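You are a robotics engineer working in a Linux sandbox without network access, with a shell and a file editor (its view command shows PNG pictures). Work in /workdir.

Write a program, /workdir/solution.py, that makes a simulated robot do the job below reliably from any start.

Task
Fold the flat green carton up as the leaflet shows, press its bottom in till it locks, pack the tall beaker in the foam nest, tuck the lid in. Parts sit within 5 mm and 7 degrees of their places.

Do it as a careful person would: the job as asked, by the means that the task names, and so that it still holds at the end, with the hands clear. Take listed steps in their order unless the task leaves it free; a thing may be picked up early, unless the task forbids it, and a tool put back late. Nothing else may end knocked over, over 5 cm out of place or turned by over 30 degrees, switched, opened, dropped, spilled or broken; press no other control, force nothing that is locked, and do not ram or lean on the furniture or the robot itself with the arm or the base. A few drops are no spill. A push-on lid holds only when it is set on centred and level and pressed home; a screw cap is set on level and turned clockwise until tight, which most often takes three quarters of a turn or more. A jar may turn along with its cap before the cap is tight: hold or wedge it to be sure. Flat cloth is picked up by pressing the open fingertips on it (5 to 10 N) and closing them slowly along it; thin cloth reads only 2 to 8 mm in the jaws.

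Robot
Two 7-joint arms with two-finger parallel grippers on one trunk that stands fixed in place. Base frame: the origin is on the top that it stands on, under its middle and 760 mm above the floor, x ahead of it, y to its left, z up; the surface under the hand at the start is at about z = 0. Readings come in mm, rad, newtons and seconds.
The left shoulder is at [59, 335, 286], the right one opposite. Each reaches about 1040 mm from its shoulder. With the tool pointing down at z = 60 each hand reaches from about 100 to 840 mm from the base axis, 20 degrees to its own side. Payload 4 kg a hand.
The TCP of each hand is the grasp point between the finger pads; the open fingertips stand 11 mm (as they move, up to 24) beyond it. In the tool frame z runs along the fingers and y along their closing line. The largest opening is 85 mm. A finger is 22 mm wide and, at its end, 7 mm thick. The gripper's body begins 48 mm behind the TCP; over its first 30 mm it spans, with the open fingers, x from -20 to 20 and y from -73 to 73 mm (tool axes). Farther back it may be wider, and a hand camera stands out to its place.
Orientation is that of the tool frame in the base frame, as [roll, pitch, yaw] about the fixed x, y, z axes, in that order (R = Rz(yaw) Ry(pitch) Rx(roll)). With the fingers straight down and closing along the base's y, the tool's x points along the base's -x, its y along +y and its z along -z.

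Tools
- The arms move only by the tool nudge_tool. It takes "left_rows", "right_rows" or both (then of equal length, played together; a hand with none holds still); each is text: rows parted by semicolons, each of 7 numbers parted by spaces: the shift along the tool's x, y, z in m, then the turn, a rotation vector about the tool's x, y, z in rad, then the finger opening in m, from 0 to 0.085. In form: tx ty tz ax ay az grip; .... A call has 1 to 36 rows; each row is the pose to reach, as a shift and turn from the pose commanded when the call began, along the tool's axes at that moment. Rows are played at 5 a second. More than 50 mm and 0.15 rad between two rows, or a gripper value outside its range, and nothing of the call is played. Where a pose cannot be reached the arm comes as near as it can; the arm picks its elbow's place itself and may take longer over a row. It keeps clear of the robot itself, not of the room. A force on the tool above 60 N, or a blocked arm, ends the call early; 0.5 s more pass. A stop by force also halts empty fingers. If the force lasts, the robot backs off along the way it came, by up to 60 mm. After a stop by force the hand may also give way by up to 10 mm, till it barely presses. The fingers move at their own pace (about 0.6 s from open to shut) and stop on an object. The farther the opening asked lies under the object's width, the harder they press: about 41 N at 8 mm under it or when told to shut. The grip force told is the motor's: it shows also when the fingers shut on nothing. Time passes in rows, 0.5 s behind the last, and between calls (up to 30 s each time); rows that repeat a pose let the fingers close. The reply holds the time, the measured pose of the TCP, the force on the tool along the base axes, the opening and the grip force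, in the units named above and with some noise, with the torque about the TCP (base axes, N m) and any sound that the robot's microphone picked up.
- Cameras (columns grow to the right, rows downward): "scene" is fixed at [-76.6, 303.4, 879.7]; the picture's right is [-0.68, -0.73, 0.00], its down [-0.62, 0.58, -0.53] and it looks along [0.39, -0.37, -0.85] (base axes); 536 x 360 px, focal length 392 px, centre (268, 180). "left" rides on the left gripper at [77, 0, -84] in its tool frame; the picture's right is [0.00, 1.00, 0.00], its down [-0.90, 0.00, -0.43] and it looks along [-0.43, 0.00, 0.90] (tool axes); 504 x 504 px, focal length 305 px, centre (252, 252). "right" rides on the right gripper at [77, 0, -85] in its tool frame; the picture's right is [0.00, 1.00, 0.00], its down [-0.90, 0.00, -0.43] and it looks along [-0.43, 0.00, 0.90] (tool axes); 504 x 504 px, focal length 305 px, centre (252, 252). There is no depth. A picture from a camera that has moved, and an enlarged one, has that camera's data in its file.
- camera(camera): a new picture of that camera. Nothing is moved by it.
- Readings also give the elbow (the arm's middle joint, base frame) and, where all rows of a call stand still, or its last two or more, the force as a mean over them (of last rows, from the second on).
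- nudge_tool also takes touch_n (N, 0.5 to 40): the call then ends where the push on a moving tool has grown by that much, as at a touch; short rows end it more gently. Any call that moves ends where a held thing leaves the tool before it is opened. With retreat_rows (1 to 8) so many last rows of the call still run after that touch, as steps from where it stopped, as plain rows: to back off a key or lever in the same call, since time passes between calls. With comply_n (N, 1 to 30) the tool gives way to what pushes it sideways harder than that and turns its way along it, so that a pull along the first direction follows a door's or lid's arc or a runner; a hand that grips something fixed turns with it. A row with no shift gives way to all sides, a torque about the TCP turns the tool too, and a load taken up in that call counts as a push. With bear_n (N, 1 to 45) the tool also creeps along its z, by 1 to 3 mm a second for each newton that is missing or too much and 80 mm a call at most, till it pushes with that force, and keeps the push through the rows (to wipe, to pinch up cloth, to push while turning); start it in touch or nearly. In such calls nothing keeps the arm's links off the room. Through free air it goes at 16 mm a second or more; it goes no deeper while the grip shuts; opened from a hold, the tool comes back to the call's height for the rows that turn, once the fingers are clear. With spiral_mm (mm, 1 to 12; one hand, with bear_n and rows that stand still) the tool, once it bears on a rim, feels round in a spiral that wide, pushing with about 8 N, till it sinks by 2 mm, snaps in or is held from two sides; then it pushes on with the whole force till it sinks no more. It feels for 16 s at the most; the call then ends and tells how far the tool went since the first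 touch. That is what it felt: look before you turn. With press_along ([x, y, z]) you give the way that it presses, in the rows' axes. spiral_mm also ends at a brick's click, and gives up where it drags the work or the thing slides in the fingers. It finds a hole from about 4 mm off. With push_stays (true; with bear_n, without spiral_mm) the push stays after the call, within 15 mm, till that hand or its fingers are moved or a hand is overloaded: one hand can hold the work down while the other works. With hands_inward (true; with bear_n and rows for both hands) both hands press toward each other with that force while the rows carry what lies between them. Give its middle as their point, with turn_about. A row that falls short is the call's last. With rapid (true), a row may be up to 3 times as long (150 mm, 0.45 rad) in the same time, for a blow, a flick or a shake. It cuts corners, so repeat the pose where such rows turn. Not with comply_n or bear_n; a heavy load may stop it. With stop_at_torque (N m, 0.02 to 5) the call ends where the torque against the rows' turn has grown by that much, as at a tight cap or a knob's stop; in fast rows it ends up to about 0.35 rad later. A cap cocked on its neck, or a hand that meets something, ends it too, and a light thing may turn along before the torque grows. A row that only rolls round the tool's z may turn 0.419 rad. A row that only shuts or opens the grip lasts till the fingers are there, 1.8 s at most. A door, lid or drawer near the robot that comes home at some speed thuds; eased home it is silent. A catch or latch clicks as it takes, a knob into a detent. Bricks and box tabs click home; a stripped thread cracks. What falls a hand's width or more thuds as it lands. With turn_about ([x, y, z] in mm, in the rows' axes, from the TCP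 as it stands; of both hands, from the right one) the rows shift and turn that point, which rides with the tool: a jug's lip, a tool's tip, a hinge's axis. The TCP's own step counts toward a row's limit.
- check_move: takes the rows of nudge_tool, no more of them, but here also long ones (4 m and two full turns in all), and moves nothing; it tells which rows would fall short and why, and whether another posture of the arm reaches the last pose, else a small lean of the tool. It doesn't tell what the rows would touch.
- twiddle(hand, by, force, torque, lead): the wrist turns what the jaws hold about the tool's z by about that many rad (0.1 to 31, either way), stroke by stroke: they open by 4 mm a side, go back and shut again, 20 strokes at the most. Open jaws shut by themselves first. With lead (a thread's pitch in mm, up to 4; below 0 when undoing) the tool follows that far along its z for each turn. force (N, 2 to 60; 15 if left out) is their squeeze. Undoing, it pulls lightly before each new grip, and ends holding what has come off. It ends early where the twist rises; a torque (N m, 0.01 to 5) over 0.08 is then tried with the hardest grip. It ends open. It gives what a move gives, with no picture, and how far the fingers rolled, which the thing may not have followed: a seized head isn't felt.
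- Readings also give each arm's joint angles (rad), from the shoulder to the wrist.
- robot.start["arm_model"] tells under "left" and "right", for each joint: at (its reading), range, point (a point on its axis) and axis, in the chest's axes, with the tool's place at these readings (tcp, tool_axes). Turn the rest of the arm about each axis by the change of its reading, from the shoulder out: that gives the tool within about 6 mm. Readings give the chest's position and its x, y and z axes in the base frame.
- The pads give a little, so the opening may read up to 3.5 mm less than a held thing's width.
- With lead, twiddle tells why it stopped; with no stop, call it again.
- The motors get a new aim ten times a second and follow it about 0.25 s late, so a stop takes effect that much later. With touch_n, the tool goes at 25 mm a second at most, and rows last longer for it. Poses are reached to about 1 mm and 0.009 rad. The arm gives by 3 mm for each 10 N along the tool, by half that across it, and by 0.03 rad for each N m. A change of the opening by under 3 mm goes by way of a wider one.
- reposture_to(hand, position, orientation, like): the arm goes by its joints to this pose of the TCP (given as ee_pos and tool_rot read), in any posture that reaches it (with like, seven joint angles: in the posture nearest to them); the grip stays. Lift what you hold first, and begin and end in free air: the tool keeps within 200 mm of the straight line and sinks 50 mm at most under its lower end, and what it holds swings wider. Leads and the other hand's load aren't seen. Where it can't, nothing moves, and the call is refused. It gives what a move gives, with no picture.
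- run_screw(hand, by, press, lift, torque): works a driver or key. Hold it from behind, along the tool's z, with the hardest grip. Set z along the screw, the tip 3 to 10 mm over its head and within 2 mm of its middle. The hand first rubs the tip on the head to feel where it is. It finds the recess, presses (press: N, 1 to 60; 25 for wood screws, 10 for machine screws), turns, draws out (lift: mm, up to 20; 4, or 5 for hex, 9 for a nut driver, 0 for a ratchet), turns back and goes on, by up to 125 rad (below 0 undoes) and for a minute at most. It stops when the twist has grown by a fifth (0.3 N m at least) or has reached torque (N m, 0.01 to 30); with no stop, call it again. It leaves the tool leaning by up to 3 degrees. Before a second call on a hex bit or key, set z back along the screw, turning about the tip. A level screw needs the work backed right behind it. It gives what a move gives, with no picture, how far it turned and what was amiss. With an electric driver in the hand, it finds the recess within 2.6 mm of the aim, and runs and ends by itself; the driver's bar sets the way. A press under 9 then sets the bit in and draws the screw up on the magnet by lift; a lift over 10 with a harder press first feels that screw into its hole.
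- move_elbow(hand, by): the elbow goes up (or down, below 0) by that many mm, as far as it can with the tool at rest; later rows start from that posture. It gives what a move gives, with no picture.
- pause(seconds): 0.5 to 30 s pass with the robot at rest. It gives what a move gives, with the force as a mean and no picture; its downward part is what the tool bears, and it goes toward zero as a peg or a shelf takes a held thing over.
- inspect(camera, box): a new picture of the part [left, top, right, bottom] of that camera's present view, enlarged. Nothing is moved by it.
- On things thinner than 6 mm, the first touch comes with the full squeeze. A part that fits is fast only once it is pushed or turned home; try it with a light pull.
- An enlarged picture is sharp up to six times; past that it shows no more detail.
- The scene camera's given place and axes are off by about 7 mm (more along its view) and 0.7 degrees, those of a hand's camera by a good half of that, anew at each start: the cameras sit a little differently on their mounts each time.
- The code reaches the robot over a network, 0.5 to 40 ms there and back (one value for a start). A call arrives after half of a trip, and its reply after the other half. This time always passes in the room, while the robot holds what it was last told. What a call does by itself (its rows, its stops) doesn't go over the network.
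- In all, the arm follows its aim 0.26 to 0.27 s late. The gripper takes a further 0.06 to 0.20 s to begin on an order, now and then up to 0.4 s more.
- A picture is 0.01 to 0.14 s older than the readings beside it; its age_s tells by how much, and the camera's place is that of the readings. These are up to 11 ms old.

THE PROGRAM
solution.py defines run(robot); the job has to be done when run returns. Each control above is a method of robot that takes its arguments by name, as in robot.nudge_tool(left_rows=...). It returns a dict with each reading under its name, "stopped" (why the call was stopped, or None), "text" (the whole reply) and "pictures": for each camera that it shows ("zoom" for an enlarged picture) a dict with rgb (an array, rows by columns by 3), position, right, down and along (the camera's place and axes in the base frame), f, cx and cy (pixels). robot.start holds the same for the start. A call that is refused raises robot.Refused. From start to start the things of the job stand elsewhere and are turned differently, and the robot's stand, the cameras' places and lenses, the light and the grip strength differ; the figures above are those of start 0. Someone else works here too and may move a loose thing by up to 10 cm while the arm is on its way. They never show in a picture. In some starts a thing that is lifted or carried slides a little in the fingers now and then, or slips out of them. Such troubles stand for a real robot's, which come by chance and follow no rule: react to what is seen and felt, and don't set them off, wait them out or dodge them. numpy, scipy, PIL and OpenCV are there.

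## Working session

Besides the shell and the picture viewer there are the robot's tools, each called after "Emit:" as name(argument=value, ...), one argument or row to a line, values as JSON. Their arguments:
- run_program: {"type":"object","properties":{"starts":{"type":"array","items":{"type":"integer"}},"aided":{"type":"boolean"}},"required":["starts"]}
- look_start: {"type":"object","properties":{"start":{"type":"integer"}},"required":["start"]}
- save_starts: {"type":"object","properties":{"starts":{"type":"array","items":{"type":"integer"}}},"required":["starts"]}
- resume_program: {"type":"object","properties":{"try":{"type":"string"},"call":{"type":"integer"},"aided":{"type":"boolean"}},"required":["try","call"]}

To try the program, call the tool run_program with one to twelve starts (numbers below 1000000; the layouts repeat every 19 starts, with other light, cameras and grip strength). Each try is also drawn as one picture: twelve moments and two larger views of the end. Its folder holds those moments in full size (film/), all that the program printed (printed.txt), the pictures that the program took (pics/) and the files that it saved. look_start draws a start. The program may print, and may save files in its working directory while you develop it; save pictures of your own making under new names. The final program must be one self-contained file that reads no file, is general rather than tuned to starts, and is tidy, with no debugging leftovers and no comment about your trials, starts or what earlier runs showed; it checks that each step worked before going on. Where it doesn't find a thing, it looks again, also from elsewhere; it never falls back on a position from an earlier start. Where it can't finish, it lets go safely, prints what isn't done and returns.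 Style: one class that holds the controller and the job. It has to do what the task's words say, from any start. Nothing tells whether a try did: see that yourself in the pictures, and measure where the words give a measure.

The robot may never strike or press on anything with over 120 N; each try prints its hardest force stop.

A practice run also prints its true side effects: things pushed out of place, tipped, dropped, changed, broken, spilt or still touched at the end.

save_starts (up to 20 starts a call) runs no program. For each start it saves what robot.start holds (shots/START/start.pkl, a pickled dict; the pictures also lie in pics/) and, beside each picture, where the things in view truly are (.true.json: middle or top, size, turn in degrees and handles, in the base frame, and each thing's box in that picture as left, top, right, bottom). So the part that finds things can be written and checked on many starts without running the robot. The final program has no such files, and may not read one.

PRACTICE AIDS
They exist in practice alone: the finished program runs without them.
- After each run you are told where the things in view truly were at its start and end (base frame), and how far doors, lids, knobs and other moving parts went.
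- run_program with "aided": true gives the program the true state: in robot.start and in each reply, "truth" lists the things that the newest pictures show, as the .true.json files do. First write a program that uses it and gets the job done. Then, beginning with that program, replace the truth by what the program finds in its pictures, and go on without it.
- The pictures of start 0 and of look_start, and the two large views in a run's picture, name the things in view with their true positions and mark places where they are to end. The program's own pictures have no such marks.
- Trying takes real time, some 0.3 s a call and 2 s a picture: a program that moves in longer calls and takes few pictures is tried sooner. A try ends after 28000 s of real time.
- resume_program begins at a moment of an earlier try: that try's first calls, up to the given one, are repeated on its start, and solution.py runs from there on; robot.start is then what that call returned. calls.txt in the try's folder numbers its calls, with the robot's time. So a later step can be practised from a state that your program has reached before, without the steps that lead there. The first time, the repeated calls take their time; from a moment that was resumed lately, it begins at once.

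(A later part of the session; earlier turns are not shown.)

```bash
cd /workdir && tail -n +271 src/30_job.py; cat src/40_run.py src/99_run.py
```

```text
        pose = self.carton.pose
        self.travel('left', self.viewpoint(self.box(0, 0, 0)[:3, 3], pose[:3, :3] @ [0, -1, -0.5],
                                           downward(heading(pose[:3, 2]))[:3, 1], 300), 85)
        self.settle()
        view = self.look('left')
        self.see_carton([view], 'standing', *guesses)
        return view

    def overlook(self, turn):
        """Looks straight down into the box past what the left hand holds, with the tool turned this way."""
        self.travel('left', placed((*self.box(0, 0, 0)[:2, 3], 430), turn) @ shift(-self.MOUNT[:3, 3]), height=340)
        self.settle()
        return self.look('left')

    def flare_flaps(self):
        """Bends both dust flaps outward at once by opening the hand between them."""
        turn = aimed(-Y, -X)
        self.travel('left', self.box(0, 10, 120, turn), 40)
        self.move('left', self.box(0, 10, -8, turn), speed=25)
        self.move('left', 55, 65, 75, 85, 85)
        self.reading = self.robot.pause(seconds=3)
        self.note('flare')
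        self.move('left', 40, 40, self.box(0, 10, 130, turn), speed=25)
        self.inspect_box(dict(dust1=-16, dust2=-16))

    def nest_grip(self, side, roll, lean):
        return self.nest @ shift(0, side * 37.2, 8) @ spin(Y * lean) @ aimed(-Z, -Y * side * roll) @ shift(-23 * Z)

    def pick_nest(self):
        """Takes the nest by its wall, one finger in the hole."""
        options = [(abs(way[2]) * 2, self.nest_grip(*way), way)
                   for way in itertools.product((1, -1), (1,), (0, -10, 10, -20, 20, -30, 30))]
        grip, way = self.choose('left', options, 42, ignore=('nest',), height=self.CRUISE)
        self.travel('left', shift(Z * 110) @ grip, 42)
        self.settle()
        self.see_nest([self.look('left')])
        grip = self.nest_grip(*way)
        self.arrive('left', shift(Z * 30) @ grip, speed=25)
        if self.feel('left', grip, limit=5):
            raise Setback('a finger landed on the nest')
        self.grasp('left', 'nest')
        self.held = inverse(self.aim['left']) @ self.nest @ spin(Z * (90 - 90 * way[0]))
        self.held[1, 3] = np.copysign(37.2, self.held[1, 3])
        self.move('left', shift(Z * 40) @ self.aim['left'], speed=15)

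    def insert_nest(self):
        """Lowers the nest into the box, its front edge first, as far as the fingers go and lets it slide down."""
        def over(front, up, tilt):
            return self.box(0, front, up, spin(X * tilt) @ aimed(Y, Z)) @ inverse(self.held)

        view = self.overlook(over(0, 0, 0))
        self.nest = self.aim['left'] @ self.held
        self.see_nest([view], held=True)
        self.held = inverse(self.aim['left']) @ self.nest
        body = np.vstack([SHAPES['nest'] * 1.03 + Z * height for height in (-24, 24)])
        self.see_carton([self.develop(view, carried(self.nest, body))], 'standing')
        self.move('left', over(25, 160, 6), over(12, 75, 6), speed=20)
        self.arrive('left', over(12, 47, 6), speed=10)
        self.move('left', over(12, 35, 6), over(-0.5, 34, 6), speed=5)
        self.note('nest')
        self.feel('left', over(-0.5, 24.5, 6), over(3.5, 23.5, 6), over(3, 14, 6), over(0.5, 4, 2), over(0, -8, 0), limit=4, speed=3)
        self.note('nest in')
        self.nest = self.aim['left'] @ self.held
        if self.nest[2, 3] > 122:
            raise Setback('the nest caught on the rim')
        self.holding['left'] = None
        self.move('left', 40, 40, 40)
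        self.move('left', shift(Z * 120) @ self.aim['left'], speed=25)
        self.see_packed(self.inspect_box(), 'nest')

    def beaker_grip(self, yaw):
        return shift(self.beaker[:2, 3], self.beaker[2, 3] + 43) @ downward(yaw)

    def tipped_grip(self, slant, roll):
        """Across the tipped beaker, the tool so many degrees from its axis."""
        axis = self.beaker[:3, 2]
        across = unit(np.cross(axis, Z + 1e-3 * X))
        return (shift(carried(self.beaker, 10 * Z)) @ spin(across * slant) @ aimed(-axis, across * roll)
                @ shift(-10 * Z))

    def pick_tipped(self):
        """Takes a beaker that is tipped, or too far off for the left hand, from its side."""
        hand = HANDS[int(self.beaker[1, 3] < -20)]
        self.travel(HANDS[hand == 'left'], self.PARK[HANDS[hand == 'left']], 85)
        options = [(abs(slant - 45) + 15 * (roll < 0), self.tipped_grip(slant, roll), (slant, roll))
                   for slant in (30, 40, 50, 60) for roll in (1, -1)]
        grip, way = self.choose(hand, options, 85, ignore=('beaker',), height=self.CRUISE)
        self.travel(hand, grip @ shift(-110 * Z), 85)
        self.settle()
        self.see_beaker([self.look(hand)], 'aslant')
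        grip = self.tipped_grip(*way)
        self.arrive(hand, grip @ shift(-55 * Z), speed=20)
        if self.feel(hand, grip, limit=5):
            raise Setback('a finger met something beside the beaker')
        self.grasp(hand, 'tipped beaker')
        self.note('tipped beaker')
        self.held = inverse(self.aim[hand]) @ self.beaker
        self.move(hand, shift(Z * 20) @ self.aim[hand] @ shift(-20 * Z), speed=10)

    def stand_beaker(self):
        """Stands the beaker on a free spot that the left hand reaches."""
        hand = HANDS[bool(self.holding['right'])]
        spots = self.TABLE[30:76:3, 30:140:3].reshape(-1, 3)
        room = np.minimum(self.room(self.free, spots), np.linalg.norm((spots - self.box(0, 0, 0)[:3, 3])[:, :2], axis=1) - 130)
        costs = -2 * np.minimum(room, 50) + 0.05 * np.linalg.norm(spots - [300, 0, 0], axis=1)
        options = [(costs[k], shift(spots[k] + 54 * Z) @ spin(Z * yaw) @ inverse(self.held), None)
                   for k in np.argsort(costs)[:40] for yaw in range(0, 360, 30)
                   if self.in_reach('left', shift(spots[k] + 100 * Z) @ downward(0))]
        place, _ = self.choose(hand, options, 85, ignore=('beaker',), height=260)
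        self.travel(hand, shift(Z * 25) @ place, height=260)
        self.settle()
        self.feel(hand, shift(-16 * Z) @ place, limit=3, speed=3)
        self.beaker = self.aim[hand] @ self.held
        self.note('stood beaker')
        self.holding[hand] = None
        self.move(hand, 85, 85, 85)
        self.move(hand, self.aim[hand] @ shift(-75 * Z), speed=20)
        self.settle()
        self.see_beaker([self.look(hand)], 'aslant')
        if hand == 'right':
            self.travel(hand, self.PARK[hand])

    def pick_beaker(self):
        options = [(0.05 * angle_between(downward(yaw)[:3, 0], Y), self.beaker_grip(yaw), yaw) for yaw in range(0, 360, 30)]
        grip, yaw = self.choose('left', options, 80, ignore=('beaker',), height=self.CRUISE)
        self.travel('left', shift(Z * 110) @ grip, 80)
        self.settle()
        self.beaker = shift(self.beaker[:3, 3])
        self.see_beaker([self.look('left')], 'upright')
        grip = self.beaker_grip(yaw)
        self.arrive('left', shift(Z * 25) @ grip, speed=25)
        if self.feel('left', grip, limit=4):
            raise Setback('a finger landed on the beaker')
        self.grasp('left', 'beaker')
        self.held = inverse(self.aim['left']) @ self.beaker
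        self.held[1, 3] = 0
        self.move('left', shift(Z * 30) @ self.aim['left'], speed=15)

    def insert_beaker(self):
        """Lowers the beaker into the nest until it stands on the floor of the hole."""
        turn = downward(heading(self.carton.pose[:3, 2]) - 45)
        view = self.overlook(turn)
        self.beaker = self.aim['left'] @ self.held
        self.see_beaker([view], 'held')
        self.held = inverse(self.aim['left']) @ self.beaker
        self.see_carton([self.develop(view, carried(self.beaker, SHAPES['beaker'] * 1.05))], 'standing')
        foot = carried(self.held, -46 * Z)

        def over(height, front=0):
            return placed((*self.box(0, front, 0)[:2, 3], height), turn) @ shift(-foot)

        self.move('left', over(255, 25), over(170, 14), over(75, 14), speed=20)
        self.arrive('left', over(62), speed=10)
        touched = self.feel('left', over(2), limit=5)
        self.note('beaker %s' % touched)
        if not touched or carried(self.aim['left'], foot)[2] > 28:
            raise Setback('the beaker did not come to stand in the nest')
        self.holding['left'] = None
        self.move('left', 66, 66, 66)
        self.move('left', shift(Z * 140) @ self.aim['left'], speed=20)
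        self.see_packed(self.inspect_box(), 'beaker')

    # ------------------------------------------------------------------ the lid

    def at_crease(self, lid, tool, out, opening, aside=0):
        """Fingertips so far from the tuck's crease; lid and tool rise by these angles from the box's front."""
        def towards(angle):
            return Z * cos(angle) + Y * sin(angle)

        spot = towards(lid) * 98 + towards(tool) * (out + tip_reach(opening)) + towards(tool + 90) * aside
        return self.box(0, -49, 0, shift(spot) @ aimed(-towards(tool), towards(tool + 90))), opening

    def bend_tuck(self):
        """Pinches the tuck and swings the lid back under it, which bends it far enough to be squeezed."""
        lid = 90 - self.carton.angles['lid']
        tool = lid - self.carton.angles['tuck']
        self.travel('left', *self.at_crease(lid, tool, 45, 36), height=260)
        self.move('left', self.at_crease(lid, tool, 11, 36), speed=10)
        self.move('left', 0, 0, 0)
        self.note('pinch')
        self.move('left', *(self.at_crease(lid + (150 - lid) * part, tool + (0 - tool) * part, 11, 0)
                            for part in np.linspace(0, 1, 12)), speed=15)
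        self.reading = self.robot.pause(seconds=6)
        self.note('bent')
        self.move('left', self.at_crease(140, 15, 11, 0), self.at_crease(128, 32, 11, 0), speed=10)
        self.move('left', self.at_crease(128, 32, 11, 30), self.at_crease(128, 32, 70, 30), speed=15)
        self.inspect_box(dict(lid=-35, tuck=84), {})

    def squeeze_tuck(self):
        """Brings the lid upright and rolls the bent tuck flat against it, so that it stays folded beyond square."""
        def claw(lid, down, opening, middle=8.5):
            return self.at_crease(lid, lid, -down, opening, -middle)

        lid = 90 - self.carton.angles['lid']
        self.travel('left', *claw(lid, -35, 42))
        self.move('left', claw(lid, 10, 42), speed=12)
        self.move('left', 30, *(claw(angle, 10, 30) for angle in np.linspace(lid, 89.5, 5)), speed=10)
        self.note('upright')
        for step in ((10, 23), (10, 16), (21, 16), (24, 11, 5), (26, 5, 2), (26, 0, 1), (26, 0, 1)):
            self.play({'left': [claw(89.5, *step)] * 3}, speed=3)
            self.note('%s/%.1f' % (step, self.opening('left')))
        doubled = 1.8 < self.opening('left') < 6
        self.move('left', claw(90, 26, 20, 6), claw(94, 24, 50, 14), claw(100, 18, 50, 14), claw(100, -40, 50, 14), speed=12)
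        self.carton.pose = self.carton.pose @ shift(4 * Z)
        self.inspect_box(dict(lid=-6, tuck=99 if doubled else 84), dict(lid=-30))
        self.creased = doubled

    def fold_dust_flaps(self):
        for side, name in ((1, 'dust1'), (-1, 'dust2')):
            if self.carton.angles[name] < 35:
                self.fold_dust_flap(side)
        self.inspect_box(*(dict(dust1=one, dust2=other) for one, other in ((53, 53), (53, 0), (0, 53))))

    def fold_dust_flap(self, side):
        turn = aimed(-Y, -X)
        arc = [self.box(side * (60 - 30 * sin(angle) - 14 * np.clip(angle / 40 - 1.5, 0, 1)), 15,
                        30 * cos(angle) + 23.5, turn) for angle in (0, 20, 40, 60, 80, 95, 108, 108)]
        self.move('left', (self.box(side * 82, 15, 100, turn), 0), self.box(side * 82, 15, 54, turn), speed=25)
        self.move('left', *arc, speed=12)
        self.move('left', self.box(side * 15, 15, 100, turn), speed=25)

    def close_lid(self):
        """Pushes the lid over until the tuck has gone in behind the front wall."""
        lid = 90 - self.carton.angles['lid']

        def push(angle):
            return self.box(0, 75 * cos(angle) - 49 - 7 - 14 * sin(angle) ** 2, 75 * sin(angle) + 24.5)

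        behind = push(lid + 12)
        self.travel('left', shift(Z * 70) @ behind, 0, height=290)
        self.move('left', *(push(angle) for angle in np.arange(lid + 12, 15, -10)), speed=15)
        self.note('lid')
        stopped = self.feel('left', push(10), push(-7), limit=6, speed=2)
        self.reading = self.robot.pause(seconds=4)
        self.note('shut %s' % stopped)
        self.move('left', shift(Z * 80) @ self.aim['left'], speed=20)
        self.inspect_box(dict(lid=89, tuck=96, dust1=89, dust2=89), dict(lid=72, tuck=80, dust1=75, dust2=75),
                         dict(lid=46, tuck=70, dust1=58, dust2=58))
        self.finished = self.creased = self.carton.angles['lid'] > 81

    # ------------------------------------------------------------------ the job

    def next_step(self):
        """What has to be done next, going by how things are."""
        if self.free is None:
            return self.survey
        folds = self.carton.angles
        if self.holding['right'] == 'carton':
            return self.stand_box if folds['tongue'] > 80 else self.fold_bottom
        if 'tipped beaker' in self.holding.values():
            return self.stand_beaker
        if self.holding['left']:
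            return {'carton': self.open_tube, 'nest': self.insert_nest, 'beaker': self.insert_beaker}[self.holding['left']]
        if not self.standing():
            return self.pick_carton
        if 'nest' not in self.packed:
            return self.pick_nest if self.tries['flare_flaps'] else self.flare_flaps
        if 'beaker' not in self.packed:
            ready = self.beaker[2, 2] > cos(8) and self.in_reach('left', shift(Z * 150) @ self.beaker_grip(0))
            return self.pick_beaker if ready else self.pick_tipped
        if folds['tuck'] < 55:
            return self.bend_tuck
        if min(folds['dust1'], folds['dust2']) < 35:
            return self.fold_dust_flaps
        return self.close_lid if self.creased else self.squeeze_tuck

    def recover(self):
        """After a setback the empty hands back off and rise. If nothing is held, the table is looked over anew."""
        self.settle()
        for hand in HANDS:
            if self.holding[hand] and not self.holds(hand):
                self.holding[hand] = None
            if self.aim[hand][2, 3] > 380 and 'carton' not in self.holding.values():
                continue
            if not self.holding[hand]:
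                wider = min(85, max(self.grip[hand], self.opening(hand) + 14))
                self.play({hand: [wider, wider, self.aim[hand] @ shift(-90 * Z)]}, speed=15)
            elif self.holding[hand] != 'carton':
                self.play({hand: [self.lifted(hand, self.aim[hand], 330)]}, speed=15)
        if not any(self.holding.values()):
            self.free = None

    def set_down(self, hand):
        """Lowers what a hand holds onto bare table and lets go."""
        spots = self.TABLE[30:80:4, 30:170:4].reshape(-1, 3)
        costs = 0.05 * np.linalg.norm(spots - self.aim[hand][:3, 3], axis=1) - np.minimum(self.room(self.free, spots), 150)
        above, _ = self.choose(hand, [(cost, placed(spot + 200 * Z, self.aim[hand]), None) for cost, spot in zip(costs, spots)], 0)
        self.travel(hand, above)
        self.feel(hand, shift(-175 * Z) @ above, limit=3)
        self.holding[hand] = None

    def give_up(self):
        """Lets go safely and tells what is not done."""
        for hand in HANDS:
            if self.holding[hand]:
                self.attempt(lambda: self.set_down(hand))
        self.attempt(self.recover)
        locked = self.carton is not None and self.carton.angles['tongue'] > 80
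        done = {'fold the carton and lock its bottom': locked, 'put the nest in': 'nest' in self.packed,
                'put the beaker in': 'beaker' in self.packed, 'tuck the lid in': self.finished}
        print('Not done: %s.' % '; '.join(task for task in done if not done[task]))

    def attempt(self, step):
        """Runs a step and tells whether it worked."""
        try:
            self.perform(step)
        except (Setback, self.robot.Refused, ValueError, IndexError, cv2.error) as trouble:
            print('%s: %s' % (step.__name__.replace('_', ' '), trouble))
            return False
        return True

    def work(self):
        while not self.finished:
            step = self.next_step()
            self.tries[step.__name__] += 1
            if self.tries[step.__name__] > (9 if step == self.survey else 5):
                return self.give_up()
            if not self.attempt(step):
                self.attempt(self.recover)

    def perform(self, step):
        step()

    def note(self, tag):
        pass


def run(robot):
    Packer(robot).work()
```

```bash
cd /workdir && cat src/20_sight.py src/25_fit.py src/27_see.py
```

```text
    # ------------------------------------------------------------------ pictures

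    def look(self, hand):
        """A new picture of a hand's camera."""
        picture = self.robot.camera(camera=hand)['pictures'][hand]
        given = shift(picture['position']) @ aimed(picture['along'], np.array(picture['down'], float))
        view = SimpleNamespace(hand=hand, rgb=np.asarray(picture['rgb']), given=given, focal=picture['f'],
                               centre=np.array([picture['cx'], picture['cy']]) - 0.5, opening=self.opening(hand))
        return self.develop(view) if hand in self.table_colour else view

    def develop(self, view, hidden=None):
        """Adds the corrected pose, the colour channels and the part that the fingers and a hidden body leave free."""
        view.pose = view.given @ self.correction[view.hand]
        logs = np.log(np.float32(view.rgb) / np.float32(self.table_colour[view.hand]) + 0.08)
        view.green = logs @ np.float32([-0.75, 1, -0.25])
        view.blue = logs @ np.float32([-0.5, -0.5, 1])
        view.light = logs.mean(2)
        colours = np.exp(logs)
        greenness = colours @ np.float32([-0.75, 1, -0.25])
        view.contrast = {'carton': greenness / 0.09, 'nest': np.sqrt(colours) @ np.float32([-0.5, 0, 1.5]) / 0.15,
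                         'beaker': np.minimum(greenness, 0.35) / 0.1, 'mouth': -view.light / 0.35}
        own = SimpleNamespace(pose=self.MOUNT @ self.correction[view.hand], focal=view.focal, centre=view.centre)
        view.clear = np.ones(view.light.shape, np.float32)
        half, tip = view.opening / 2, tip_reach(view.opening)
        for side in (-1, 1):
            for part in (((12, half - 1, half + 9, tip + 1), (12, half - 1, half + 15, tip - 32)),
                         ((20, half - 2, half + 24, tip - 36), (20, 0, half / 2 + 60, -58))):
                corners = [(x, side * y, z) for width, inner, outer, z in part
                           for x in (-width, width) for y in (inner, outer)]
                cv2.fillConvexPoly(view.clear, cv2.convexHull(np.int32(project(own, np.array(corners)))), 0)
        if hidden is not None:
            cv2.fillConvexPoly(view.clear, cv2.convexHull(np.int32(project(view, hidden))), 0)
        green, blue = (cv2.blur(image, (3, 3)) for image in (view.green, view.blue))
        evidence = {'carton': (view.green - 0.4) / 0.1,
                    'nest': np.minimum.reduce([(blue - 0.1) / 0.04, (view.light - 0.3) / 0.2, (0.15 - green) / 0.05]),
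                    'beaker': np.minimum((green - 0.115) / 0.05, (0.6 - green) / 0.1),
                    'mouth': np.minimum((green - 0.19) / 0.04, (0.65 - green) / 0.1)}
        view.evidence = {kind: cv2.resize(np.clip(image, -1, 1) * view.clear, None, fx=1 / 3, fy=1 / 3,
                                          interpolation=cv2.INTER_AREA) for kind, image in evidence.items()}
        return view

    @staticmethod
    def triangulate(views, poses, tracks):
        """The points that the tracks of pixels show, and the pixel errors that are left."""
        cameras = [SimpleNamespace(pose=pose, focal=view.focal, centre=view.centre) for view, pose in zip(views, poses)]
        ways = np.stack([unit(rays(camera, np.nan_to_num(tracks[:, k]))) for k, camera in enumerate(cameras)], 1)
        across = (np.eye(3) - ways[..., None] * ways[..., None, :]) * ~np.isnan(tracks[..., :1, None])
        sums = np.einsum('nvij,vj->ni', across, [pose[:3, 3] for pose in poses])
        points = np.linalg.solve(across.sum(1) + 1e-9 * np.eye(3), sums[..., None])[..., 0]
        return points, np.nan_to_num(np.stack([project(camera, points) for camera in cameras], 1) - tracks)

    def match(self, views):
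        """Pixels of the same features in several views, NaN where a view lacks one."""
        finder, features, groups = cv2.SIFT_create(1500, contrastThreshold=0.015), [], []
        for view in views:
            keys, marks = finder.detectAndCompute(cv2.cvtColor(view.rgb, cv2.COLOR_RGB2GRAY), np.uint8(view.clear))
            features.append((np.array([key.pt for key in keys]) - 0.25, np.sqrt(marks / marks.sum(1, keepdims=True))))
        for i, j in itertools.combinations(range(len(views)), 2):
            likeness = features[i][1] @ features[j][1].T
            partner, gap = likeness.argmax(1), 1 - np.sort(likeness, 1)[:, -2:]
            kept = np.flatnonzero((likeness.argmax(0)[partner] == np.arange(len(partner)))
                                  & (gap[:, 1] < 0.72 * gap[:, 0]))
            pairs = np.stack([features[i][0][kept], features[j][0][partner[kept]]], 1)
            points, errors = self.triangulate((views[i], views[j]), (views[i].given, views[j].given), pairs)
            for k in kept[(abs(errors).max((1, 2), initial=0) < 8) & (abs(points[:, 2] - 90) < 170)]:
                new = {(i, k), (j, partner[k])}
                groups = [group for group in groups if not group & new] + [
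                    new.union(*(group for group in groups if group & new))]
        tracks = np.full((len(groups), len(views), 2), np.nan)
        for track, group in zip(tracks, groups):
            for i, k in group:
                track[i] = features[i][0][k]
        return tracks

    def calibrate(self, views):
        """Finds how a camera sits on its mount: features must meet in space, the open pads lie on their edges."""
        tracks = self.match(views)
        seen = ~np.isnan(tracks[..., 0])

        def change(x):
            return shift(x[:3]) @ spin(x[3:6] / 5)

        def feature_errors(x):
            poses = [view.given @ change(x) @ change(own) for view, own in zip(views, x[6:].reshape(-1, 6))]
            return np.r_[self.triangulate(views, poses, tracks)[1][seen].ravel(), 0.05 * x[:6], 2 * x[6:]]

        def pad_pixels(x, points):
            own = SimpleNamespace(pose=self.MOUNT @ change(x), focal=views[0].focal, centre=views[0].centre)
            return project(own, points)

        edges = [((-11, side * 42.65, z), Z, (-1, -side, 0)) for side in (-1, 1) for z in np.linspace(-18, 3, 10)]
        edges += [((x, side * 42.65, 11), X, (0, -side, 1)) for side in (-1, 1) for x in np.linspace(-7, 7, 10)]
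        points, along, outward = (np.array(part, float) for part in zip(*edges))
        darkness = -np.mean([view.light for view in views], 0)
        x = least_squares(feature_errors, np.zeros(6 + 6 * len(views)), loss='cauchy', max_nfev=15).x
        for reach in (7, 3, 2):
            pixels = pad_pixels(x, points)
            normals = edge_normals(pixels, pad_pixels(x, points + along), pad_pixels(x, points + outward))
            offset, drop = find_edges(darkness, pixels, normals, reach)
            x = least_squares(lambda x: np.r_[feature_errors(x), (drop > 0.1) * (
                ((pad_pixels(x, points) - pixels) * normals).sum(1) - offset)],
                x, loss='cauchy', f_scale=reach / 5, max_nfev=15).x
        self.correction[views[0].hand] = change(x)

    def balance(self, views):
        """Takes the commonest colour in front of the robot, the table's, as this camera's grey."""
        colours = []
        for view in views:
            pixels = project(SimpleNamespace(pose=view.given, focal=view.focal, centre=view.centre), self.TABLE)
            shown = (pixels > 1).all(-1) & (pixels < [502, 290]).all(-1)
            colours.append(sample(np.float32(view.rgb), pixels)[shown])
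        logs = np.log(np.vstack(colours) + 2)
        mode = np.median(logs, 0)
        for width in (0.15, 0.08, 0.05, 0.03):
            apart = logs - mode
            level = apart.mean(1, keepdims=True)
            weight = np.exp(-((apart - level) ** 2).sum(1) / width ** 2 - (level[:, 0] / 0.3) ** 2)
            mode = weight @ logs / weight.sum()
        self.table_colour[views[0].hand] = np.exp(mode) - 2

    def free_table(self, views):
        """For each cell of TABLE how far it is from the nearest one that is not bare table or under the flat carton."""
        votes, shown = 0, 0
        for view in views:
            pixels = project(view, self.TABLE)
            green, blue, light = (sample(cv2.blur(own, (5, 5)), pixels) for own in (view.green, view.blue, view.light))
            clear = sample(view.clear, pixels) > 0.99
            votes += clear & (np.hypot(green, blue) < 0.075) & (light > -0.9) & (light < 0.42)
            shown += clear
        bare = (votes > 0.34 * shown) & (votes >= np.minimum(shown, 2))
        if self.carton is not None and not self.standing():
            bare |= inside(self.FOOTPRINT * 1.04, carried(inverse(self.carton.pose), self.TABLE)[..., :2])
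        return 5 * cv2.distanceTransform(cv2.morphologyEx(np.uint8(bare), cv2.MORPH_CLOSE, np.ones((3, 3))), cv2.DIST_L2, 5)

    def room(self, free, points):
        """How much bare table there is round these points."""
        return sample(free, (points[..., 1::-1] - self.TABLE[0, 0, 1::-1]) / 5)

    # ------------------------------------------------------------------ models and their fit to pictures

    def carton_faces(self, pose, angles):
        """Each face is a pose, an outline and how green its outside and its inside are."""
        walls = [pose]
        for before, turn, after in ((54, 180 - angles['tube'], 49), (49, angles['tube'], 54), (54, 180 - angles['tube'], 49)):
            walls.append(walls[-1] @ shift(before * X) @ spin(Y * turn) @ shift(after * X))
        faces = [(wall, SHAPES['side' if k % 2 else 'front'], (1 if k else 0.5, 0)) for k, wall in enumerate(walls)]
        faces += [(wall @ shift(-hinge * Y) @ spin(X * angles[name]), SHAPES[name], (1, 0))
                  for wall, name, hinge in zip(walls, ('notched', 'hook1', 'tongue', 'hook2'), (58.4, 58.8, 59.3, 58.8))]
        faces += [(wall @ shift(60 * Y) @ spin(-X * angles[name]), SHAPES[name], (1, 1))
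                  for wall, name in zip(walls[1:], ('dust1', 'lid', 'dust2'))]
        return faces + [(faces[-2][0] @ shift(98.5 * Y) @ spin(-X * angles['tuck']), SHAPES['tuck'], (1, 1))]

    @staticmethod
    def render(view, faces, step=1):
        """For every so many pixels which face shows there (or -1) and its colour."""
        size = len(view.rgb) // step
        camera, centre = inverse(view.pose), (view.centre + 0.5) / step - 0.5
        across, down = np.float32((np.arange(size) - centre[:, None]) * step / view.focal)
        nearest, shade, label = np.zeros((size, size), np.float32), np.zeros((size, size), np.float32), np.full((size, size), -1)
        for k, (pose, outline, colours) in enumerate(faces):
            local = camera @ pose
            corners = carried(local, outline)
            corners = corners[corners[:, 2] > 20]
            if len(corners) < 3:
                continue
            pixels = corners[:, :2] / corners[:, 2:] * view.focal / step + centre
            (left, top), (right, bottom) = np.clip(np.int32([pixels.min(0), pixels.max(0) + 2]), 0, size)
            if left == right or top == bottom:
                continue
            part = np.s_[top:bottom, left:right]
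            mask = cv2.fillPoly(np.zeros(label[part].shape, np.uint8), [np.int32((pixels - [left, top]) * 16)], 1, shift=4)
            plane = local[:3, 2] / (local[:3, 2] @ local[:3, 3] + 1e-6)
            nearness = mask * (plane[0] * across[left:right] + plane[1] * down[top:bottom, None] + plane[2])
            front = nearness > nearest[part]
            nearest[part][front], label[part][front] = nearness[front], k
            shade[part][front] = colours[int(local[:3, 2] @ local[:3, 3] > 0)]
        return label, shade

    def faces(self, kind, thing, view):
        """The faces of the carton, the nest's top with its hole, the beaker's mouth or its silhouette from a camera."""
        if kind == 'carton':
            return self.carton_faces(thing.pose, thing.angles)
        if kind == 'nest':
            return [(thing.pose @ shift(22.8 * Z), SHAPES['nest'], (1, 0)), (thing.pose @ shift(23 * Z), SHAPES['hole'], (0, 0))]
        if kind == 'mouth':
            return [(thing.pose @ shift(46 * Z), RING * 25.6, (1, 0))]
        sight = (thing.pose - view.pose)[:3, 3]
        plane = placed(thing.pose[:3, 3], aimed(sight, view.pose[:3, 0]))
        points = carried(inverse(plane) @ thing.pose, SHAPES['beaker'])
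        sides = ConvexHull(points[:, :2] / (1 + points[:, 2:] / np.linalg.norm(sight))).equations
        return [(plane, RING / (RING[:, :2] @ (sides[:, :2] / -sides[:, 2:]).T).max(1, keepdims=True), (1, 1))]

    def agreement(self, kind, thing, views):
        """How many pixels that a thing would colour have its colour, less those that have not."""
        return sum(((self.render(view, self.faces(kind, thing, view), 3)[1] > 0.7) * view.evidence[kind]).sum()
                   for view in views)

    def edge_errors(self, kind, thing, nudged, view, reach):
        """At the edges where a thing changes colour: how far off they are, how clear, and how nudges move them."""
        def outlines(faces, along=0):
            return project(view, np.vstack([carried(pose, np.roll(shape, along, 0)) for pose, shape, _ in faces]))

        faces = self.faces(kind, thing, view)
        label, shade = self.render(view, faces)
        owner = np.concatenate([np.full(len(shape), k) for k, (_, shape, _) in enumerate(faces)])
        pixels, before, after = (outlines(faces, along) for along in (0, 1, -1))
        normals = unit(after - before)[:, ::-1] * [1, -1]
        sides = np.clip(np.int32(np.rint(pixels + normals * np.reshape([-2.5, 2.5], (2, 1, 1)))), 0, len(label) - 1)
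        labels, shades = (image[sides[..., 1], sides[..., 0]] for image in (label, shade))
        kept = (((labels == owner).sum(0) == 1) & (abs(shades[0] - shades[1]) > 0.7)
                & ((unit(after - pixels) * unit(pixels - before)).sum(1) > 0.9)
                & (sample(cv2.erode(view.clear, np.ones((7, 7)), borderValue=0), pixels) > 0.99))
        if not kept.any():
            return np.zeros(0), np.zeros(0), np.zeros((0, len(nudged)))
        normals = (normals * (shades[0] - shades[1])[:, None])[kept]
        offsets, drops = find_edges(view.contrast[kind], pixels[kept], normals, reach)
        moves = [((outlines(self.faces(kind, other, view)) - pixels)[kept] * normals).sum(1) for other in nudged]
        return offsets, np.clip(2 * drops - 1, 0, 1), np.transpose(moves)

    @staticmethod
    def varied(thing, frame, spread, loose):
        """A function from numbers about as large as 1 to the thing shifted, turned (in a frame) and folded.

        A fold that is still straight is taken to be much less loose."""
        def vary(x):
            change = np.multiply(spread, x[:6])
            folds = {name: thing.angles[name] + amount * loose[name] * (1 if abs(thing.angles[name]) > 5 else 0.25)
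                     for name, amount in zip(loose, x[6:])}
            return model(frame @ shift(change[:3]) @ spin(change[3:]) @ inverse(frame) @ thing.pose, {**thing.angles, **folds})
        return vary

    def climb(self, kind, vary, size, views):
        """Changes one number at a time, in ever smaller steps, while the thing's colours agree better."""
        x = np.zeros(size)
        best = self.agreement(kind, vary(x), views)
        price = 2 + 0.004 * abs(best)
        for scale, change, sign in itertools.product((1, 0.5, 0.5, 0.25), np.eye(size), (1, -1)):
            for _ in range(4):
                tried = x + sign * scale * change
                score = self.agreement(kind, vary(tried), views) - price * tried @ tried
                if score <= best:
                    break
                best, x = score, tried
        return x

    def snap(self, kind, vary, x, views):
        """Moves a thing's edges onto those in the pictures. Its support is the share of them that was found."""
        for reach in (9, 9, 6, 4, 3, 2, 2):
            nudged = [vary(x + change) for change in 0.01 * np.eye(len(x))]
            parts = [self.edge_errors(kind, vary(x), nudged, view, reach) for view in views]
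            offsets, clarity, moves = (np.concatenate(part) for part in zip(*parts))
            moves, step = 100 * moves, np.zeros(len(x))
            for width in (reach, reach / 2, reach / 3, reach / 3):
                weights = clarity / (1 + ((offsets - moves @ step) / width) ** 2) ** 2 / (0.5 + reach / 3) ** 2
                step = np.linalg.solve(moves.T * weights @ moves + np.eye(len(x)), moves.T @ (weights * offsets) - x)
            x = x + step
        thing = vary(x)
        edges = (clarity * (abs(offsets - moves @ step) < 1.5)).sum()
        thing.support = edges / (len(offsets) + 5)
        thing.score = edges * thing.support
        return thing

    def measure(self, kind, thing, views, frame, spread, loose=None):
        """The thing as the pictures show it. Spread and loose tell how far its pose and its folds may be off."""
        vary, start = self.varied(thing, frame, spread, loose or {}), np.zeros(6 + len(loose or {}))
        return max((self.snap(kind, vary, x, views) for x in (start, self.climb(kind, vary, len(start), views))),
                   key=lambda found: found.score)

    def seek(self, kind, views, stances, height, width, spread):
        """Looks all over the table for a thing in one of these stances, where its colour gathers at a height."""
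        votes, shown = 0, 0
        for view in views:
            pixels = project(view, self.TABLE + height * Z)
            votes += np.maximum(0, sample(view.evidence[kind], (pixels - 1) / 3))
            shown += sample(view.clear, pixels)
        votes, found = cv2.blur(votes / (shown + 0.5), (width // 5, width // 5)), []
        while len(found) < 4 and (not found or votes.max() > 0.12):
            spot = self.TABLE.reshape(-1, 3)[votes.argmax()]
            votes[np.linalg.norm(self.TABLE - spot, axis=2) < width] = 0
            near = sorted(views, key=lambda view: -view.focal / np.linalg.norm(view.pose[:3, 3] - spot) * sample(
                cv2.blur(view.clear, (91, 91), borderType=cv2.BORDER_CONSTANT), project(view, spot + height * Z))[0])[:4]
            things = [model(shift(spot) @ stance.pose, stance.angles) for stance in stances]
            tries = []
            for thing in sorted(things, key=lambda thing: -self.agreement(kind, thing, near))[:3]:
                vary = self.varied(thing, shift(spot + height * Z), np.multiply(spread, 4), {})
                thing = vary(self.climb(kind, vary, 6, near))
                tries.append(self.snap(kind, self.varied(thing, shift(thing.pose[:3, 3]), spread, {}), np.zeros(6), near))
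            found.append(max(tries, key=lambda thing: thing.support))
        return max(found, key=lambda thing: thing.support)

    # ------------------------------------------------------------------ what there is to see

    def standing(self):
        return self.carton.pose[2, 1] > 0.9

    def find_carton(self, views):
        """Looks for the flat carton or, once its bottom is locked, for the standing box."""
        if self.carton is not None and self.carton.angles['tongue'] > 80:
            stances = [model(spin(Z * yaw) @ shift(0, 49, 60.5) @ aimed(Y, Z), self.carton.angles) for yaw in range(0, 360, 15)]
            return self.seek('carton', views, stances, 130, 110, (4, 4, 0.2, 0.1, 0.1, 2.5))
        flat = dict(tube=4, notched=0, hook1=0, hook2=0, tongue=0, dust1=0, dust2=0, lid=0, tuck=0)
        stances = [model(spin(Z * yaw) @ shift(65, -25, 8), flat) for yaw in range(0, 360, 15)]
        return self.seek('carton', views, stances, 4, 140, (5, 5, 0.2, 0.1, 0.1, 2.5))

    def find_nest(self, views):
        stances = [model(shift(30 * Z) @ spin(Z * yaw)) for yaw in range(0, 180, 15)]
        return self.seek('nest', views, stances, 54, 90, (3, 3, 2, 2, 2, 3))

    def find_beaker(self, views):
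        """The beaker may stand, lean or lie. Once its ends are told apart it is measured anew, resting on the table."""
        stances = [model(shift(height * Z) @ spin(Z * yaw) @ spin(Y * tilt))
                   for yaw in range(0, 360, 30) for tilt, height in ((45, 50), (90, 30))]
        beaker = self.mouth_first(self.seek('beaker', views, stances + [model(shift(52 * Z))], 45, 55, (3, 3, 2, 4, 4, 4)), views)
        axis, tries = beaker.pose[:3, 2], []
        for rise in (axis[2], np.round(axis[2])):
            pose = placed(beaker.pose[:3, 3], aimed(unit(axis * [1, 1, 0]) * np.sqrt(1 - rise ** 2) + rise * Z, X + Y + Z))
            pose = shift(Z * (3 - carried(pose, SHAPES['beaker'])[:, 2].min())) @ pose
            tries.append(self.measure('beaker', model(pose), views, shift(pose[:3, 3]), (3, 3, 2, 3, 3, 3)))
        return max(tries, key=lambda thing: thing.score)

    @staticmethod
    def mouth_first(beaker, views):
        """Turns the beaker's z axis to its mouth: the other end shows an unglazed ring."""
        vote = 2 * beaker.pose[2, 2] ** 3
        for view in views:
            facing = unit((view.pose - beaker.pose)[:3, 3]) @ beaker.pose[:3, 2]
            pixels = project(view, carried(beaker.pose, np.arange(18, 28)[:, None, None] * RING + np.sign(facing) * 46 * Z))
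            if sample(view.clear, pixels).min() > 0.99:
                vote += facing * np.clip(np.median(sample(view.green, pixels).min(0)) / 0.1 - 1, -1, 1)
        beaker.pose = beaker.pose @ spin(X * 180 * (vote < 0))
        return beaker

    def find_things(self, views):
        """Finds the things that are not surely packed. What should be on the table and is not counts as a setback."""
        for kind, find, needed in (('carton', self.find_carton, 0.55), ('nest', self.find_nest, 0.55),
                                   ('beaker', self.find_beaker, 0.45)):
            if kind in self.packed and kind != self.doubted:
                continue
            thing = find(views)
            if kind in self.packed:
                self.doubted = None
                if thing.support < needed or np.linalg.norm((thing.pose - self.box(0, 0, 0))[:2, 3]) < 70:
                    continue
                self.packed.remove(kind)
            if thing.support < needed:
                raise Setback('the %s is not seen on the table' % kind)
            setattr(self, kind, thing if kind == 'carton' else thing.pose)

    def see(self, kind, guesses, views, frame, spread, needed, loose=None):
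        """The best measure of a thing from these guesses, if it has the support that is needed."""
        found = max((self.measure(kind, guess, views, frame, spread, loose) for guess in guesses),
                    key=lambda thing: thing.score)
        if found.support < needed:
            raise Setback('the %s is not seen where it was' % kind)
        return found

    def see_carton(self, views, state, *guesses):
        """Measures the carton. Each guess is a set of folds that it may have by now."""
        pose = self.carton.pose
        if state == 'held':
            pad, middle = self.aim['right'], carried(pose, (45, 15, 0))
            middle -= pad[:3, 1] * ((middle - pad[:3, 3]) @ pad[:3, 1])
            pose = shift(middle) @ aimed(pad[:3, 1], pose[:3, 1]) @ shift(-45, -15, 0)
        pivot, spread, needed, loose = {
            'lying': (0 * Y, (4, 4, 0.2, 0.1, 0.1, 2), 0.65, dict(tube=1, notched=4, hook2=4, lid=4)),
            'lifted': (-60 * Y, (2, 2, 2, 4, 2, 2), 0.55, dict(tube=3, notched=4, lid=6, dust1=6, dust2=6, tuck=6)),
            'held': ((45, 15, 0), (2, 1.2, 0.3, 0.2, 0.3, 3), 0.4,
                     dict(tube=1.5, notched=10, hook1=5, hook2=5, tongue=5, dust1=8, dust2=5, lid=5)),
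            'standing': ((0, -60, -49), (3, 0.3, 4, 0.3, 2, 0.3), 0.5, dict(tube=0.5, dust1=8, dust2=8, lid=8, tuck=8))}[state]
        guesses = [model(pose, {**self.carton.angles, **guess}) for guess in guesses or [{}]]
        self.carton = self.see('carton', guesses, views, pose @ shift(pivot), spread, needed, loose)

    def see_nest(self, views, held=False):
        frame, spread, needed = ((self.aim['left'], (2, 1, 2, 1.5, 3, 1.5), 0.2) if held
                                 else (self.nest, (4, 4, 0.7, 0.7, 0.7, 3), 0.6))
        self.nest = self.see('nest', [model(self.nest)], views, frame, spread, needed).pose

    def see_beaker(self, views, state):
        """Measures the beaker. Its glazed wall mirrors what is near, so the mouth is taken wherever that shows."""
        middle = shift(self.beaker[:3, 3])
        kind, frame, spread, needed = {'aslant': ('beaker', middle, (4, 4, 1, 3, 3, 3), 0.3),
                                       'upright': ('mouth', middle, (5, 5, 4, 0.3, 0.3, 0.3), 0.55),
                                       'held': ('mouth', self.aim['left'], (2, 0.7, 4, 1, 3, 1), 0.45)}[state]
        self.beaker = self.see(kind, [model(self.beaker)], views, frame, spread, needed).pose

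    def see_packed(self, view, kind):
        """Checks that the bluish foam, or the beaker's mouth, shows as deep in the box as it should."""
        pose = self.box(0, 0, -94 if kind == 'nest' else -59, aimed(Y, Z))
        if kind == 'nest':
            foam, wall = (np.median(sample(cv2.blur(view.blue, (3, 3)), project(view, np.array(
                [self.box(across, front, up)[:3, 3] for across in range(-44, 45)])))) for front, up in ((-39, -71), (-49, -20)))
            seen = foam - wall > 0.035
        else:
            seen = self.measure('mouth', model(pose), [view], shift(pose[:3, 3]), (2, 2, 2, 0.3, 0.3, 0.3)).support > 0.3
        setattr(self, kind, pose)
        self.packed.append(kind)
        if not seen:
            self.doubted = kind
            raise Setback('the %s is not seen in the box' % kind)
```

```bash
cd /workdir && cat dev/harness.py dev/variant.py; sleep 120; cat tmp/o1 tmp/o2 | cut -c1-300; pgrep -f mock.py
```

```text
import pickle, sys, time, traceback, copy
np.set_printoptions(precision=1, suppress=True, linewidth=200)
NAMES = {'side wall': 'tube', 'front wall': 'tube', 'other side wall': 'tube', 'notched bottom flap': 'notched',
         'first hooked bottom flap': 'hook1', 'second hooked bottom flap': 'hook2', 'bottom tongue flap': 'tongue',
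         'first dust flap': 'dust1', 'second dust flap': 'dust2', 'lid': 'lid', 'tuck flap': 'tuck'}
def short(name):
    name = name[20:]
    for key, own in (('wall', 'tube'), ('notched', 'notched'), ('first hook', 'hook1'), ('second hook', 'hook2'), ('tongue', 'tongue'),
                     ('first dust', 'dust1'), ('second dust', 'dust2'), ('lid', 'lid'), ('tuck', 'tuck')):
        if key in name: return own
LOG = None
def log(*a):
    LOG.write(' '.join(str(x) for x in a) + '\n'); LOG.flush()

class Counted:
    def __init__(s, robot, calls=0):
        s.robot, s.start, s.calls, s.Refused = robot, robot.start, calls, robot.Refused
        s.truth = robot.start.get('truth'); s.seen = {}
    def __getattr__(s, name):
        def call(**kw):
            s.calls += 1
            r = getattr(s.robot, name)(**kw)
            if 'truth' in r:
                s.truth = r['truth']
                for t in s.truth:
                    if t['name'] in ('green beaker carton', 'foam nest', 'tall beaker'):
                        old = s.seen.get(t['name']); s.seen[t['name']] = (s.calls, t['centre'], t['yaw'], t['tilt'])
                        if old and max(old[1][2], t['centre'][2]) < 66 and np.linalg.norm(np.subtract(old[1], t['centre'])) > 9:
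                            log('      JUMP', t['name'][-6:], old, s.seen[t['name']], name)
            if name not in ('camera', 'inspect'):
                extra = [l[:190] for l in r['text'].split('\n') if not l.startswith(('left_', 'right_', 't:', 'chest', 'stops so far')) and 'joints allow' not in l and name != 'move_elbow' and 'as much as was asked' not in l]
                if extra or name == 'reposture_to': log('      call', s.calls, name, extra)
            return r
        return call

class Dev(Packer):
    def thing(s, name):
        return next((t for t in s.robot.truth or [] if t['name'] == name), None)
    def true_angles(s):
        return {short(t['name']): t['now'] for t in (s.robot.truth or [])[::-1] if t['name'].startswith('green beaker carton ')}
    def true_carton(s):
        b, f, n = (s.thing('green beaker carton' + k) for k in ('', ' front wall', ' notched bottom flap'))
        if b and b['tilt'] <= 1 and b['centre'][2] < 3:
            return shift(b['centre'][:2], 0) @ spin(Z * b['yaw']) @ shift(97.3, 0, 8)
        if b and b['tilt'] >= 86 and b['centre'][2] < 66:
            a = s.true_angles().get('tube', 90)
            return shift(b['centre']) @ spin(Z * b['yaw']) @ spin(X * 90) @ shift(98 * cos(a), 0, 98.3 * sin(a))
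        if f and n:
            v = unit(f['axis']); return shift(f['centre']) @ aimed(np.cross(n['axis'], v), v) @ shift(1.7 * Y)
    def note(s, tag):
        if not s.robot.truth: return
        b = s.thing('green beaker carton'); f = s.thing('green beaker carton front wall')
        log('   ', tag, 'c%d t%.0f' % (s.robot.calls, s.reading['t']), ' '.join('%s=%.0f' % kv for kv in sorted(s.true_angles().items()) if abs(kv[1]) > 2),
            b and (b['centre'], b['yaw'], b['tilt']), 'F', s.force('left'), s.force('right'), 'op', s.opening('left'), s.opening('right'),
            *[(k[5:], t['centre'], t['tilt']) for k in ('foam nest', 'tall beaker') for t in [s.thing(k)] if t and k[5:] in tag])
    def record(s, kind, views, *args, **kw):
        if not hasattr(s, 'count'): s.count = 0
        slim = [{k: (cv2.imencode('.png', x)[1] if k == 'rgb' else x) for k, x in vars(v).items() if k not in ('green', 'blue', 'light', 'clear', 'contrast', 'evidence')} for v in views]
        state = {k: copy.deepcopy(getattr(s, k)) for k in ('carton', 'nest', 'beaker', 'correction', 'table_colour', 'aim', 'grip')}
        pickle.dump(dict(kind=kind, views=slim, args=args, kw=kw, state=state, truth=s.robot.truth and s.robot.truth[::-1], step=s.step, pose=s.true_carton(), angles=s.true_angles()),
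                    open('see_%03d_%s.pkl' % (s.robot.calls, kind), 'wb'))
    def look(s, hand):
        view = Packer.look(s, hand)
        s.truths = getattr(s, 'truths', []) + list(s.robot.truth or [])
        return view
    def true_nest(s):
        t = s.thing('foam nest'); return t and shift(t['centre']) @ spin(Z * t['yaw'])
    def true_beaker(s):
        t = s.thing('tall beaker'); return t and shift(t['centre']) @ spin(Y * t['tilt'])
    def measure(s, *a, **k):
        f = Packer.measure(s, *a, **k); s.scores.append('%.2f/%.0f' % (f.support, f.score)); return f
    def seek(s, *a, **k):
        f = Packer.seek(s, *a, **k); s.scores.append('%.2f' % f.support); return f
    def compare(s, kind, method, views, *a, **kw):
        s.robot.truth = s.truths[::-1] if s.robot.truth is not None else None
        s.record(kind, views, *a, **kw); s.scores = []
        before = copy.deepcopy(s.carton.pose if kind == 'carton' else getattr(s, kind, None))
        try: return method(s, views, *a, **kw)
        finally:
            out = []
            if kind != 'things': out += ['moved', (inverse(before) @ (s.carton.pose if kind == 'carton' else getattr(s, kind)))[:3, 3].round()]
            if kind in ('things', 'carton') and s.carton is not None:
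                if s.true_carton() is not None:
                    d = inverse(s.true_carton()) @ s.carton.pose; out += ['err', d[:3, 3], turn_of(d).round()]
                t = s.true_angles()
                out += ['%s=%.0f' % (k, v) + ('(%.0f)' % t[k] if abs(t.get(k, v) - v) > 5 else '') for k, v in s.carton.angles.items()
                        if abs(t.get(k, v) - v) > 5 or any(k in g for g in a[1:])]
            if kind in ('things', 'nest') and s.nest is not None and s.true_nest() is not None:
                out += ['nest', (s.nest - s.true_nest())[:3, 3], round((heading(s.nest[:3, 0]) - heading(s.true_nest()[:3, 0]) + 90) % 180 - 90), round(angle_between(s.nest[:3, 2], Z)), s.thing('foam nest')['tilt']]
            if kind in ('things', 'beaker') and s.beaker is not None and s.true_beaker() is not None:
                out += ['beaker', (s.beaker - s.true_beaker())[:3, 3], round(angle_between(s.beaker[:3, 2], Z)), s.thing('tall beaker')['tilt']]
            log('    see c%d' % s.robot.calls, kind[:4], *a[:1], *kw, *s.scores, *out); s.truths = []
    def find_things(s, views): s.compare('things', Packer.find_things, views)
    def see_carton(s, views, *a, **kw): s.compare('carton', Packer.see_carton, views, *a, **kw)
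    def see_nest(s, views, *a, **kw): s.compare('nest', Packer.see_nest, views, *a, **kw)
    def see_beaker(s, views, *a, **kw): s.compare('beaker', Packer.see_beaker, views, *a, **kw)
    def play(s, steps, **kw):
        why = Packer.play(s, steps, **kw)
        if why and 'short' in why: log('      SHORT', [(h, s.joints(h).round(2).tolist(), s.measured(h)[:3, 3]) for h in steps])
        return why
    def plan_pick(s, ways):
        out = Packer.plan_pick(s, ways); log('    plan', out); return out
    def perform(s, step):
        s.step = name = step.__name__
        pickle.dump({k: v for k, v in vars(s).items() if k not in ('robot', 'truths') and not callable(v)} | dict(calls=s.robot.calls, truth=s.robot.truth), open('ckpt_%03d_%s.pkl' % (s.robot.calls, name), 'wb'))
        log(name, 'call', s.robot.calls, 't', s.reading['t'])
        if name == UNTIL or (s.setbacks >= MOST and name != 'recover'): raise KeyboardInterrupt
        try: step()
        except Exception as e:
            if not isinstance(e, (Setback, s.robot.Refused)): log(traceback.format_exc())
            log('SETBACK c%d' % s.robot.calls, str(e)[:200]); s.note('fail nest beaker'); s.setbacks += 1; raise

def run(robot):
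    global LOG
    LOG = open('log.txt', 'w')
    if RESUME:
        state = pickle.load(open('/workdir/runs/' + RESUME, 'rb'))
        p = Dev.__new__(Dev); p.robot = Counted(robot, state.pop('calls')); p.robot.truth = state.pop('truth'); vars(p).update(state)
        if 't' in robot.start and 'left_ee_pos' in robot.start: p.reading = robot.start
        p.tries[p.step] -= 1
    else:
        p = Dev(Counted(robot))
    p.setbacks = 0; p.truths = []; p.scores = []
    variant(p)
    try: p.work()
    except KeyboardInterrupt: pass
    except Exception as e: log(traceback.format_exc()); print(repr(e)[:200])
    if p.finished and p.robot.truth:
        p.note('closed'); p.reading = p.robot.pause(seconds=15); p.look('left')
    p.note('end nest beaker'); log('FINISHED' if p.finished else 'UNFINISHED', p.reading['t'])
def variant(p):
    pass
24 True 363 cpu2 [ 265 -143] 90 115 survey:lwindow 573 | pick_carton:llimit -0.00 [267 145 95.] q7
27 False 218 cpu1 [349  87] 90 160 pick_tipped SETBACK the left arm finds no way to reach there
28 True 361 cpu4 [ 421 -334] 90 103 stand_beaker:rlimit -0.00 [370 -33 75.] q7
29 True 395 cpu5 [ 318 -326] 90 -94 pick_carton:lREPOSTURE [180 -20 200.] | stand_beaker:rlimit -0.05 [243 39 93.] q3 | stand_beaker:rREPOSTURE [ 380 -400 400.]
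35 True 365 cpu3 [ 413 -239] 90 146 stand_beaker:rlimit -0.00 [340 -3 78.] q7
37 False 211 cpu1 [ 336 -164] 90 -141 pick_tipped SETBACK the right arm finds no way to reach there
43 True 362 cpu4 [356  18] 90 -18 survey:lwindow 573
45 False 262 cpu2 [357 -95] 90 62 pick_carton:llimit -0.01 [458 323 120.] q7 | pick_carton:lREPOSTURE [390 110 420.] | pick_beaker SETBACK the left arm finds no way to reach there
46 True 351 cpu5 [407 120] 90 89 pick_beaker:llimit -0.04 [273 -89 245.] q6
47 True 371 cpu5 [ 415 -170] 90 -115 stand_beaker:rREPOSTURE [340 -19 260.] | stand_beaker:rlimit -0.04 [340 -19 136.] q7
48 True 375 cpu3 [ 345 -259] 90 -104 pick_carton:lREPOSTURE [192 -16 200.]
49 False 233 cpu2 [ 429 -160] 90 -140 pick_tipped SETBACK the right arm finds no way to reach there
52 False 226 cpu1 [331  37] 90 161 insert_nest:llimit -0.00 [332 325 176.] q4 | pick_tipped SETBACK the left arm finds no way to reach there
53 True 372 cpu3 [399  84] 90 97 bend_tuck:llimit -0.08 [385 189 226.] q1 | bend_tuck:lREPOSTURE [385 303 328.]
56 True 389 cpu3 [ 314 -202] 90 -86 stand_beaker:rlimit -0.08 [288 54 93.] q3 | stand_beaker:rREPOSTURE [ 380 -400 400.]
57 True 359 cpu5 [ 380 -267] 90 -59 stand_beaker:rlimit -0.13 [288 84 260.] q6
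```

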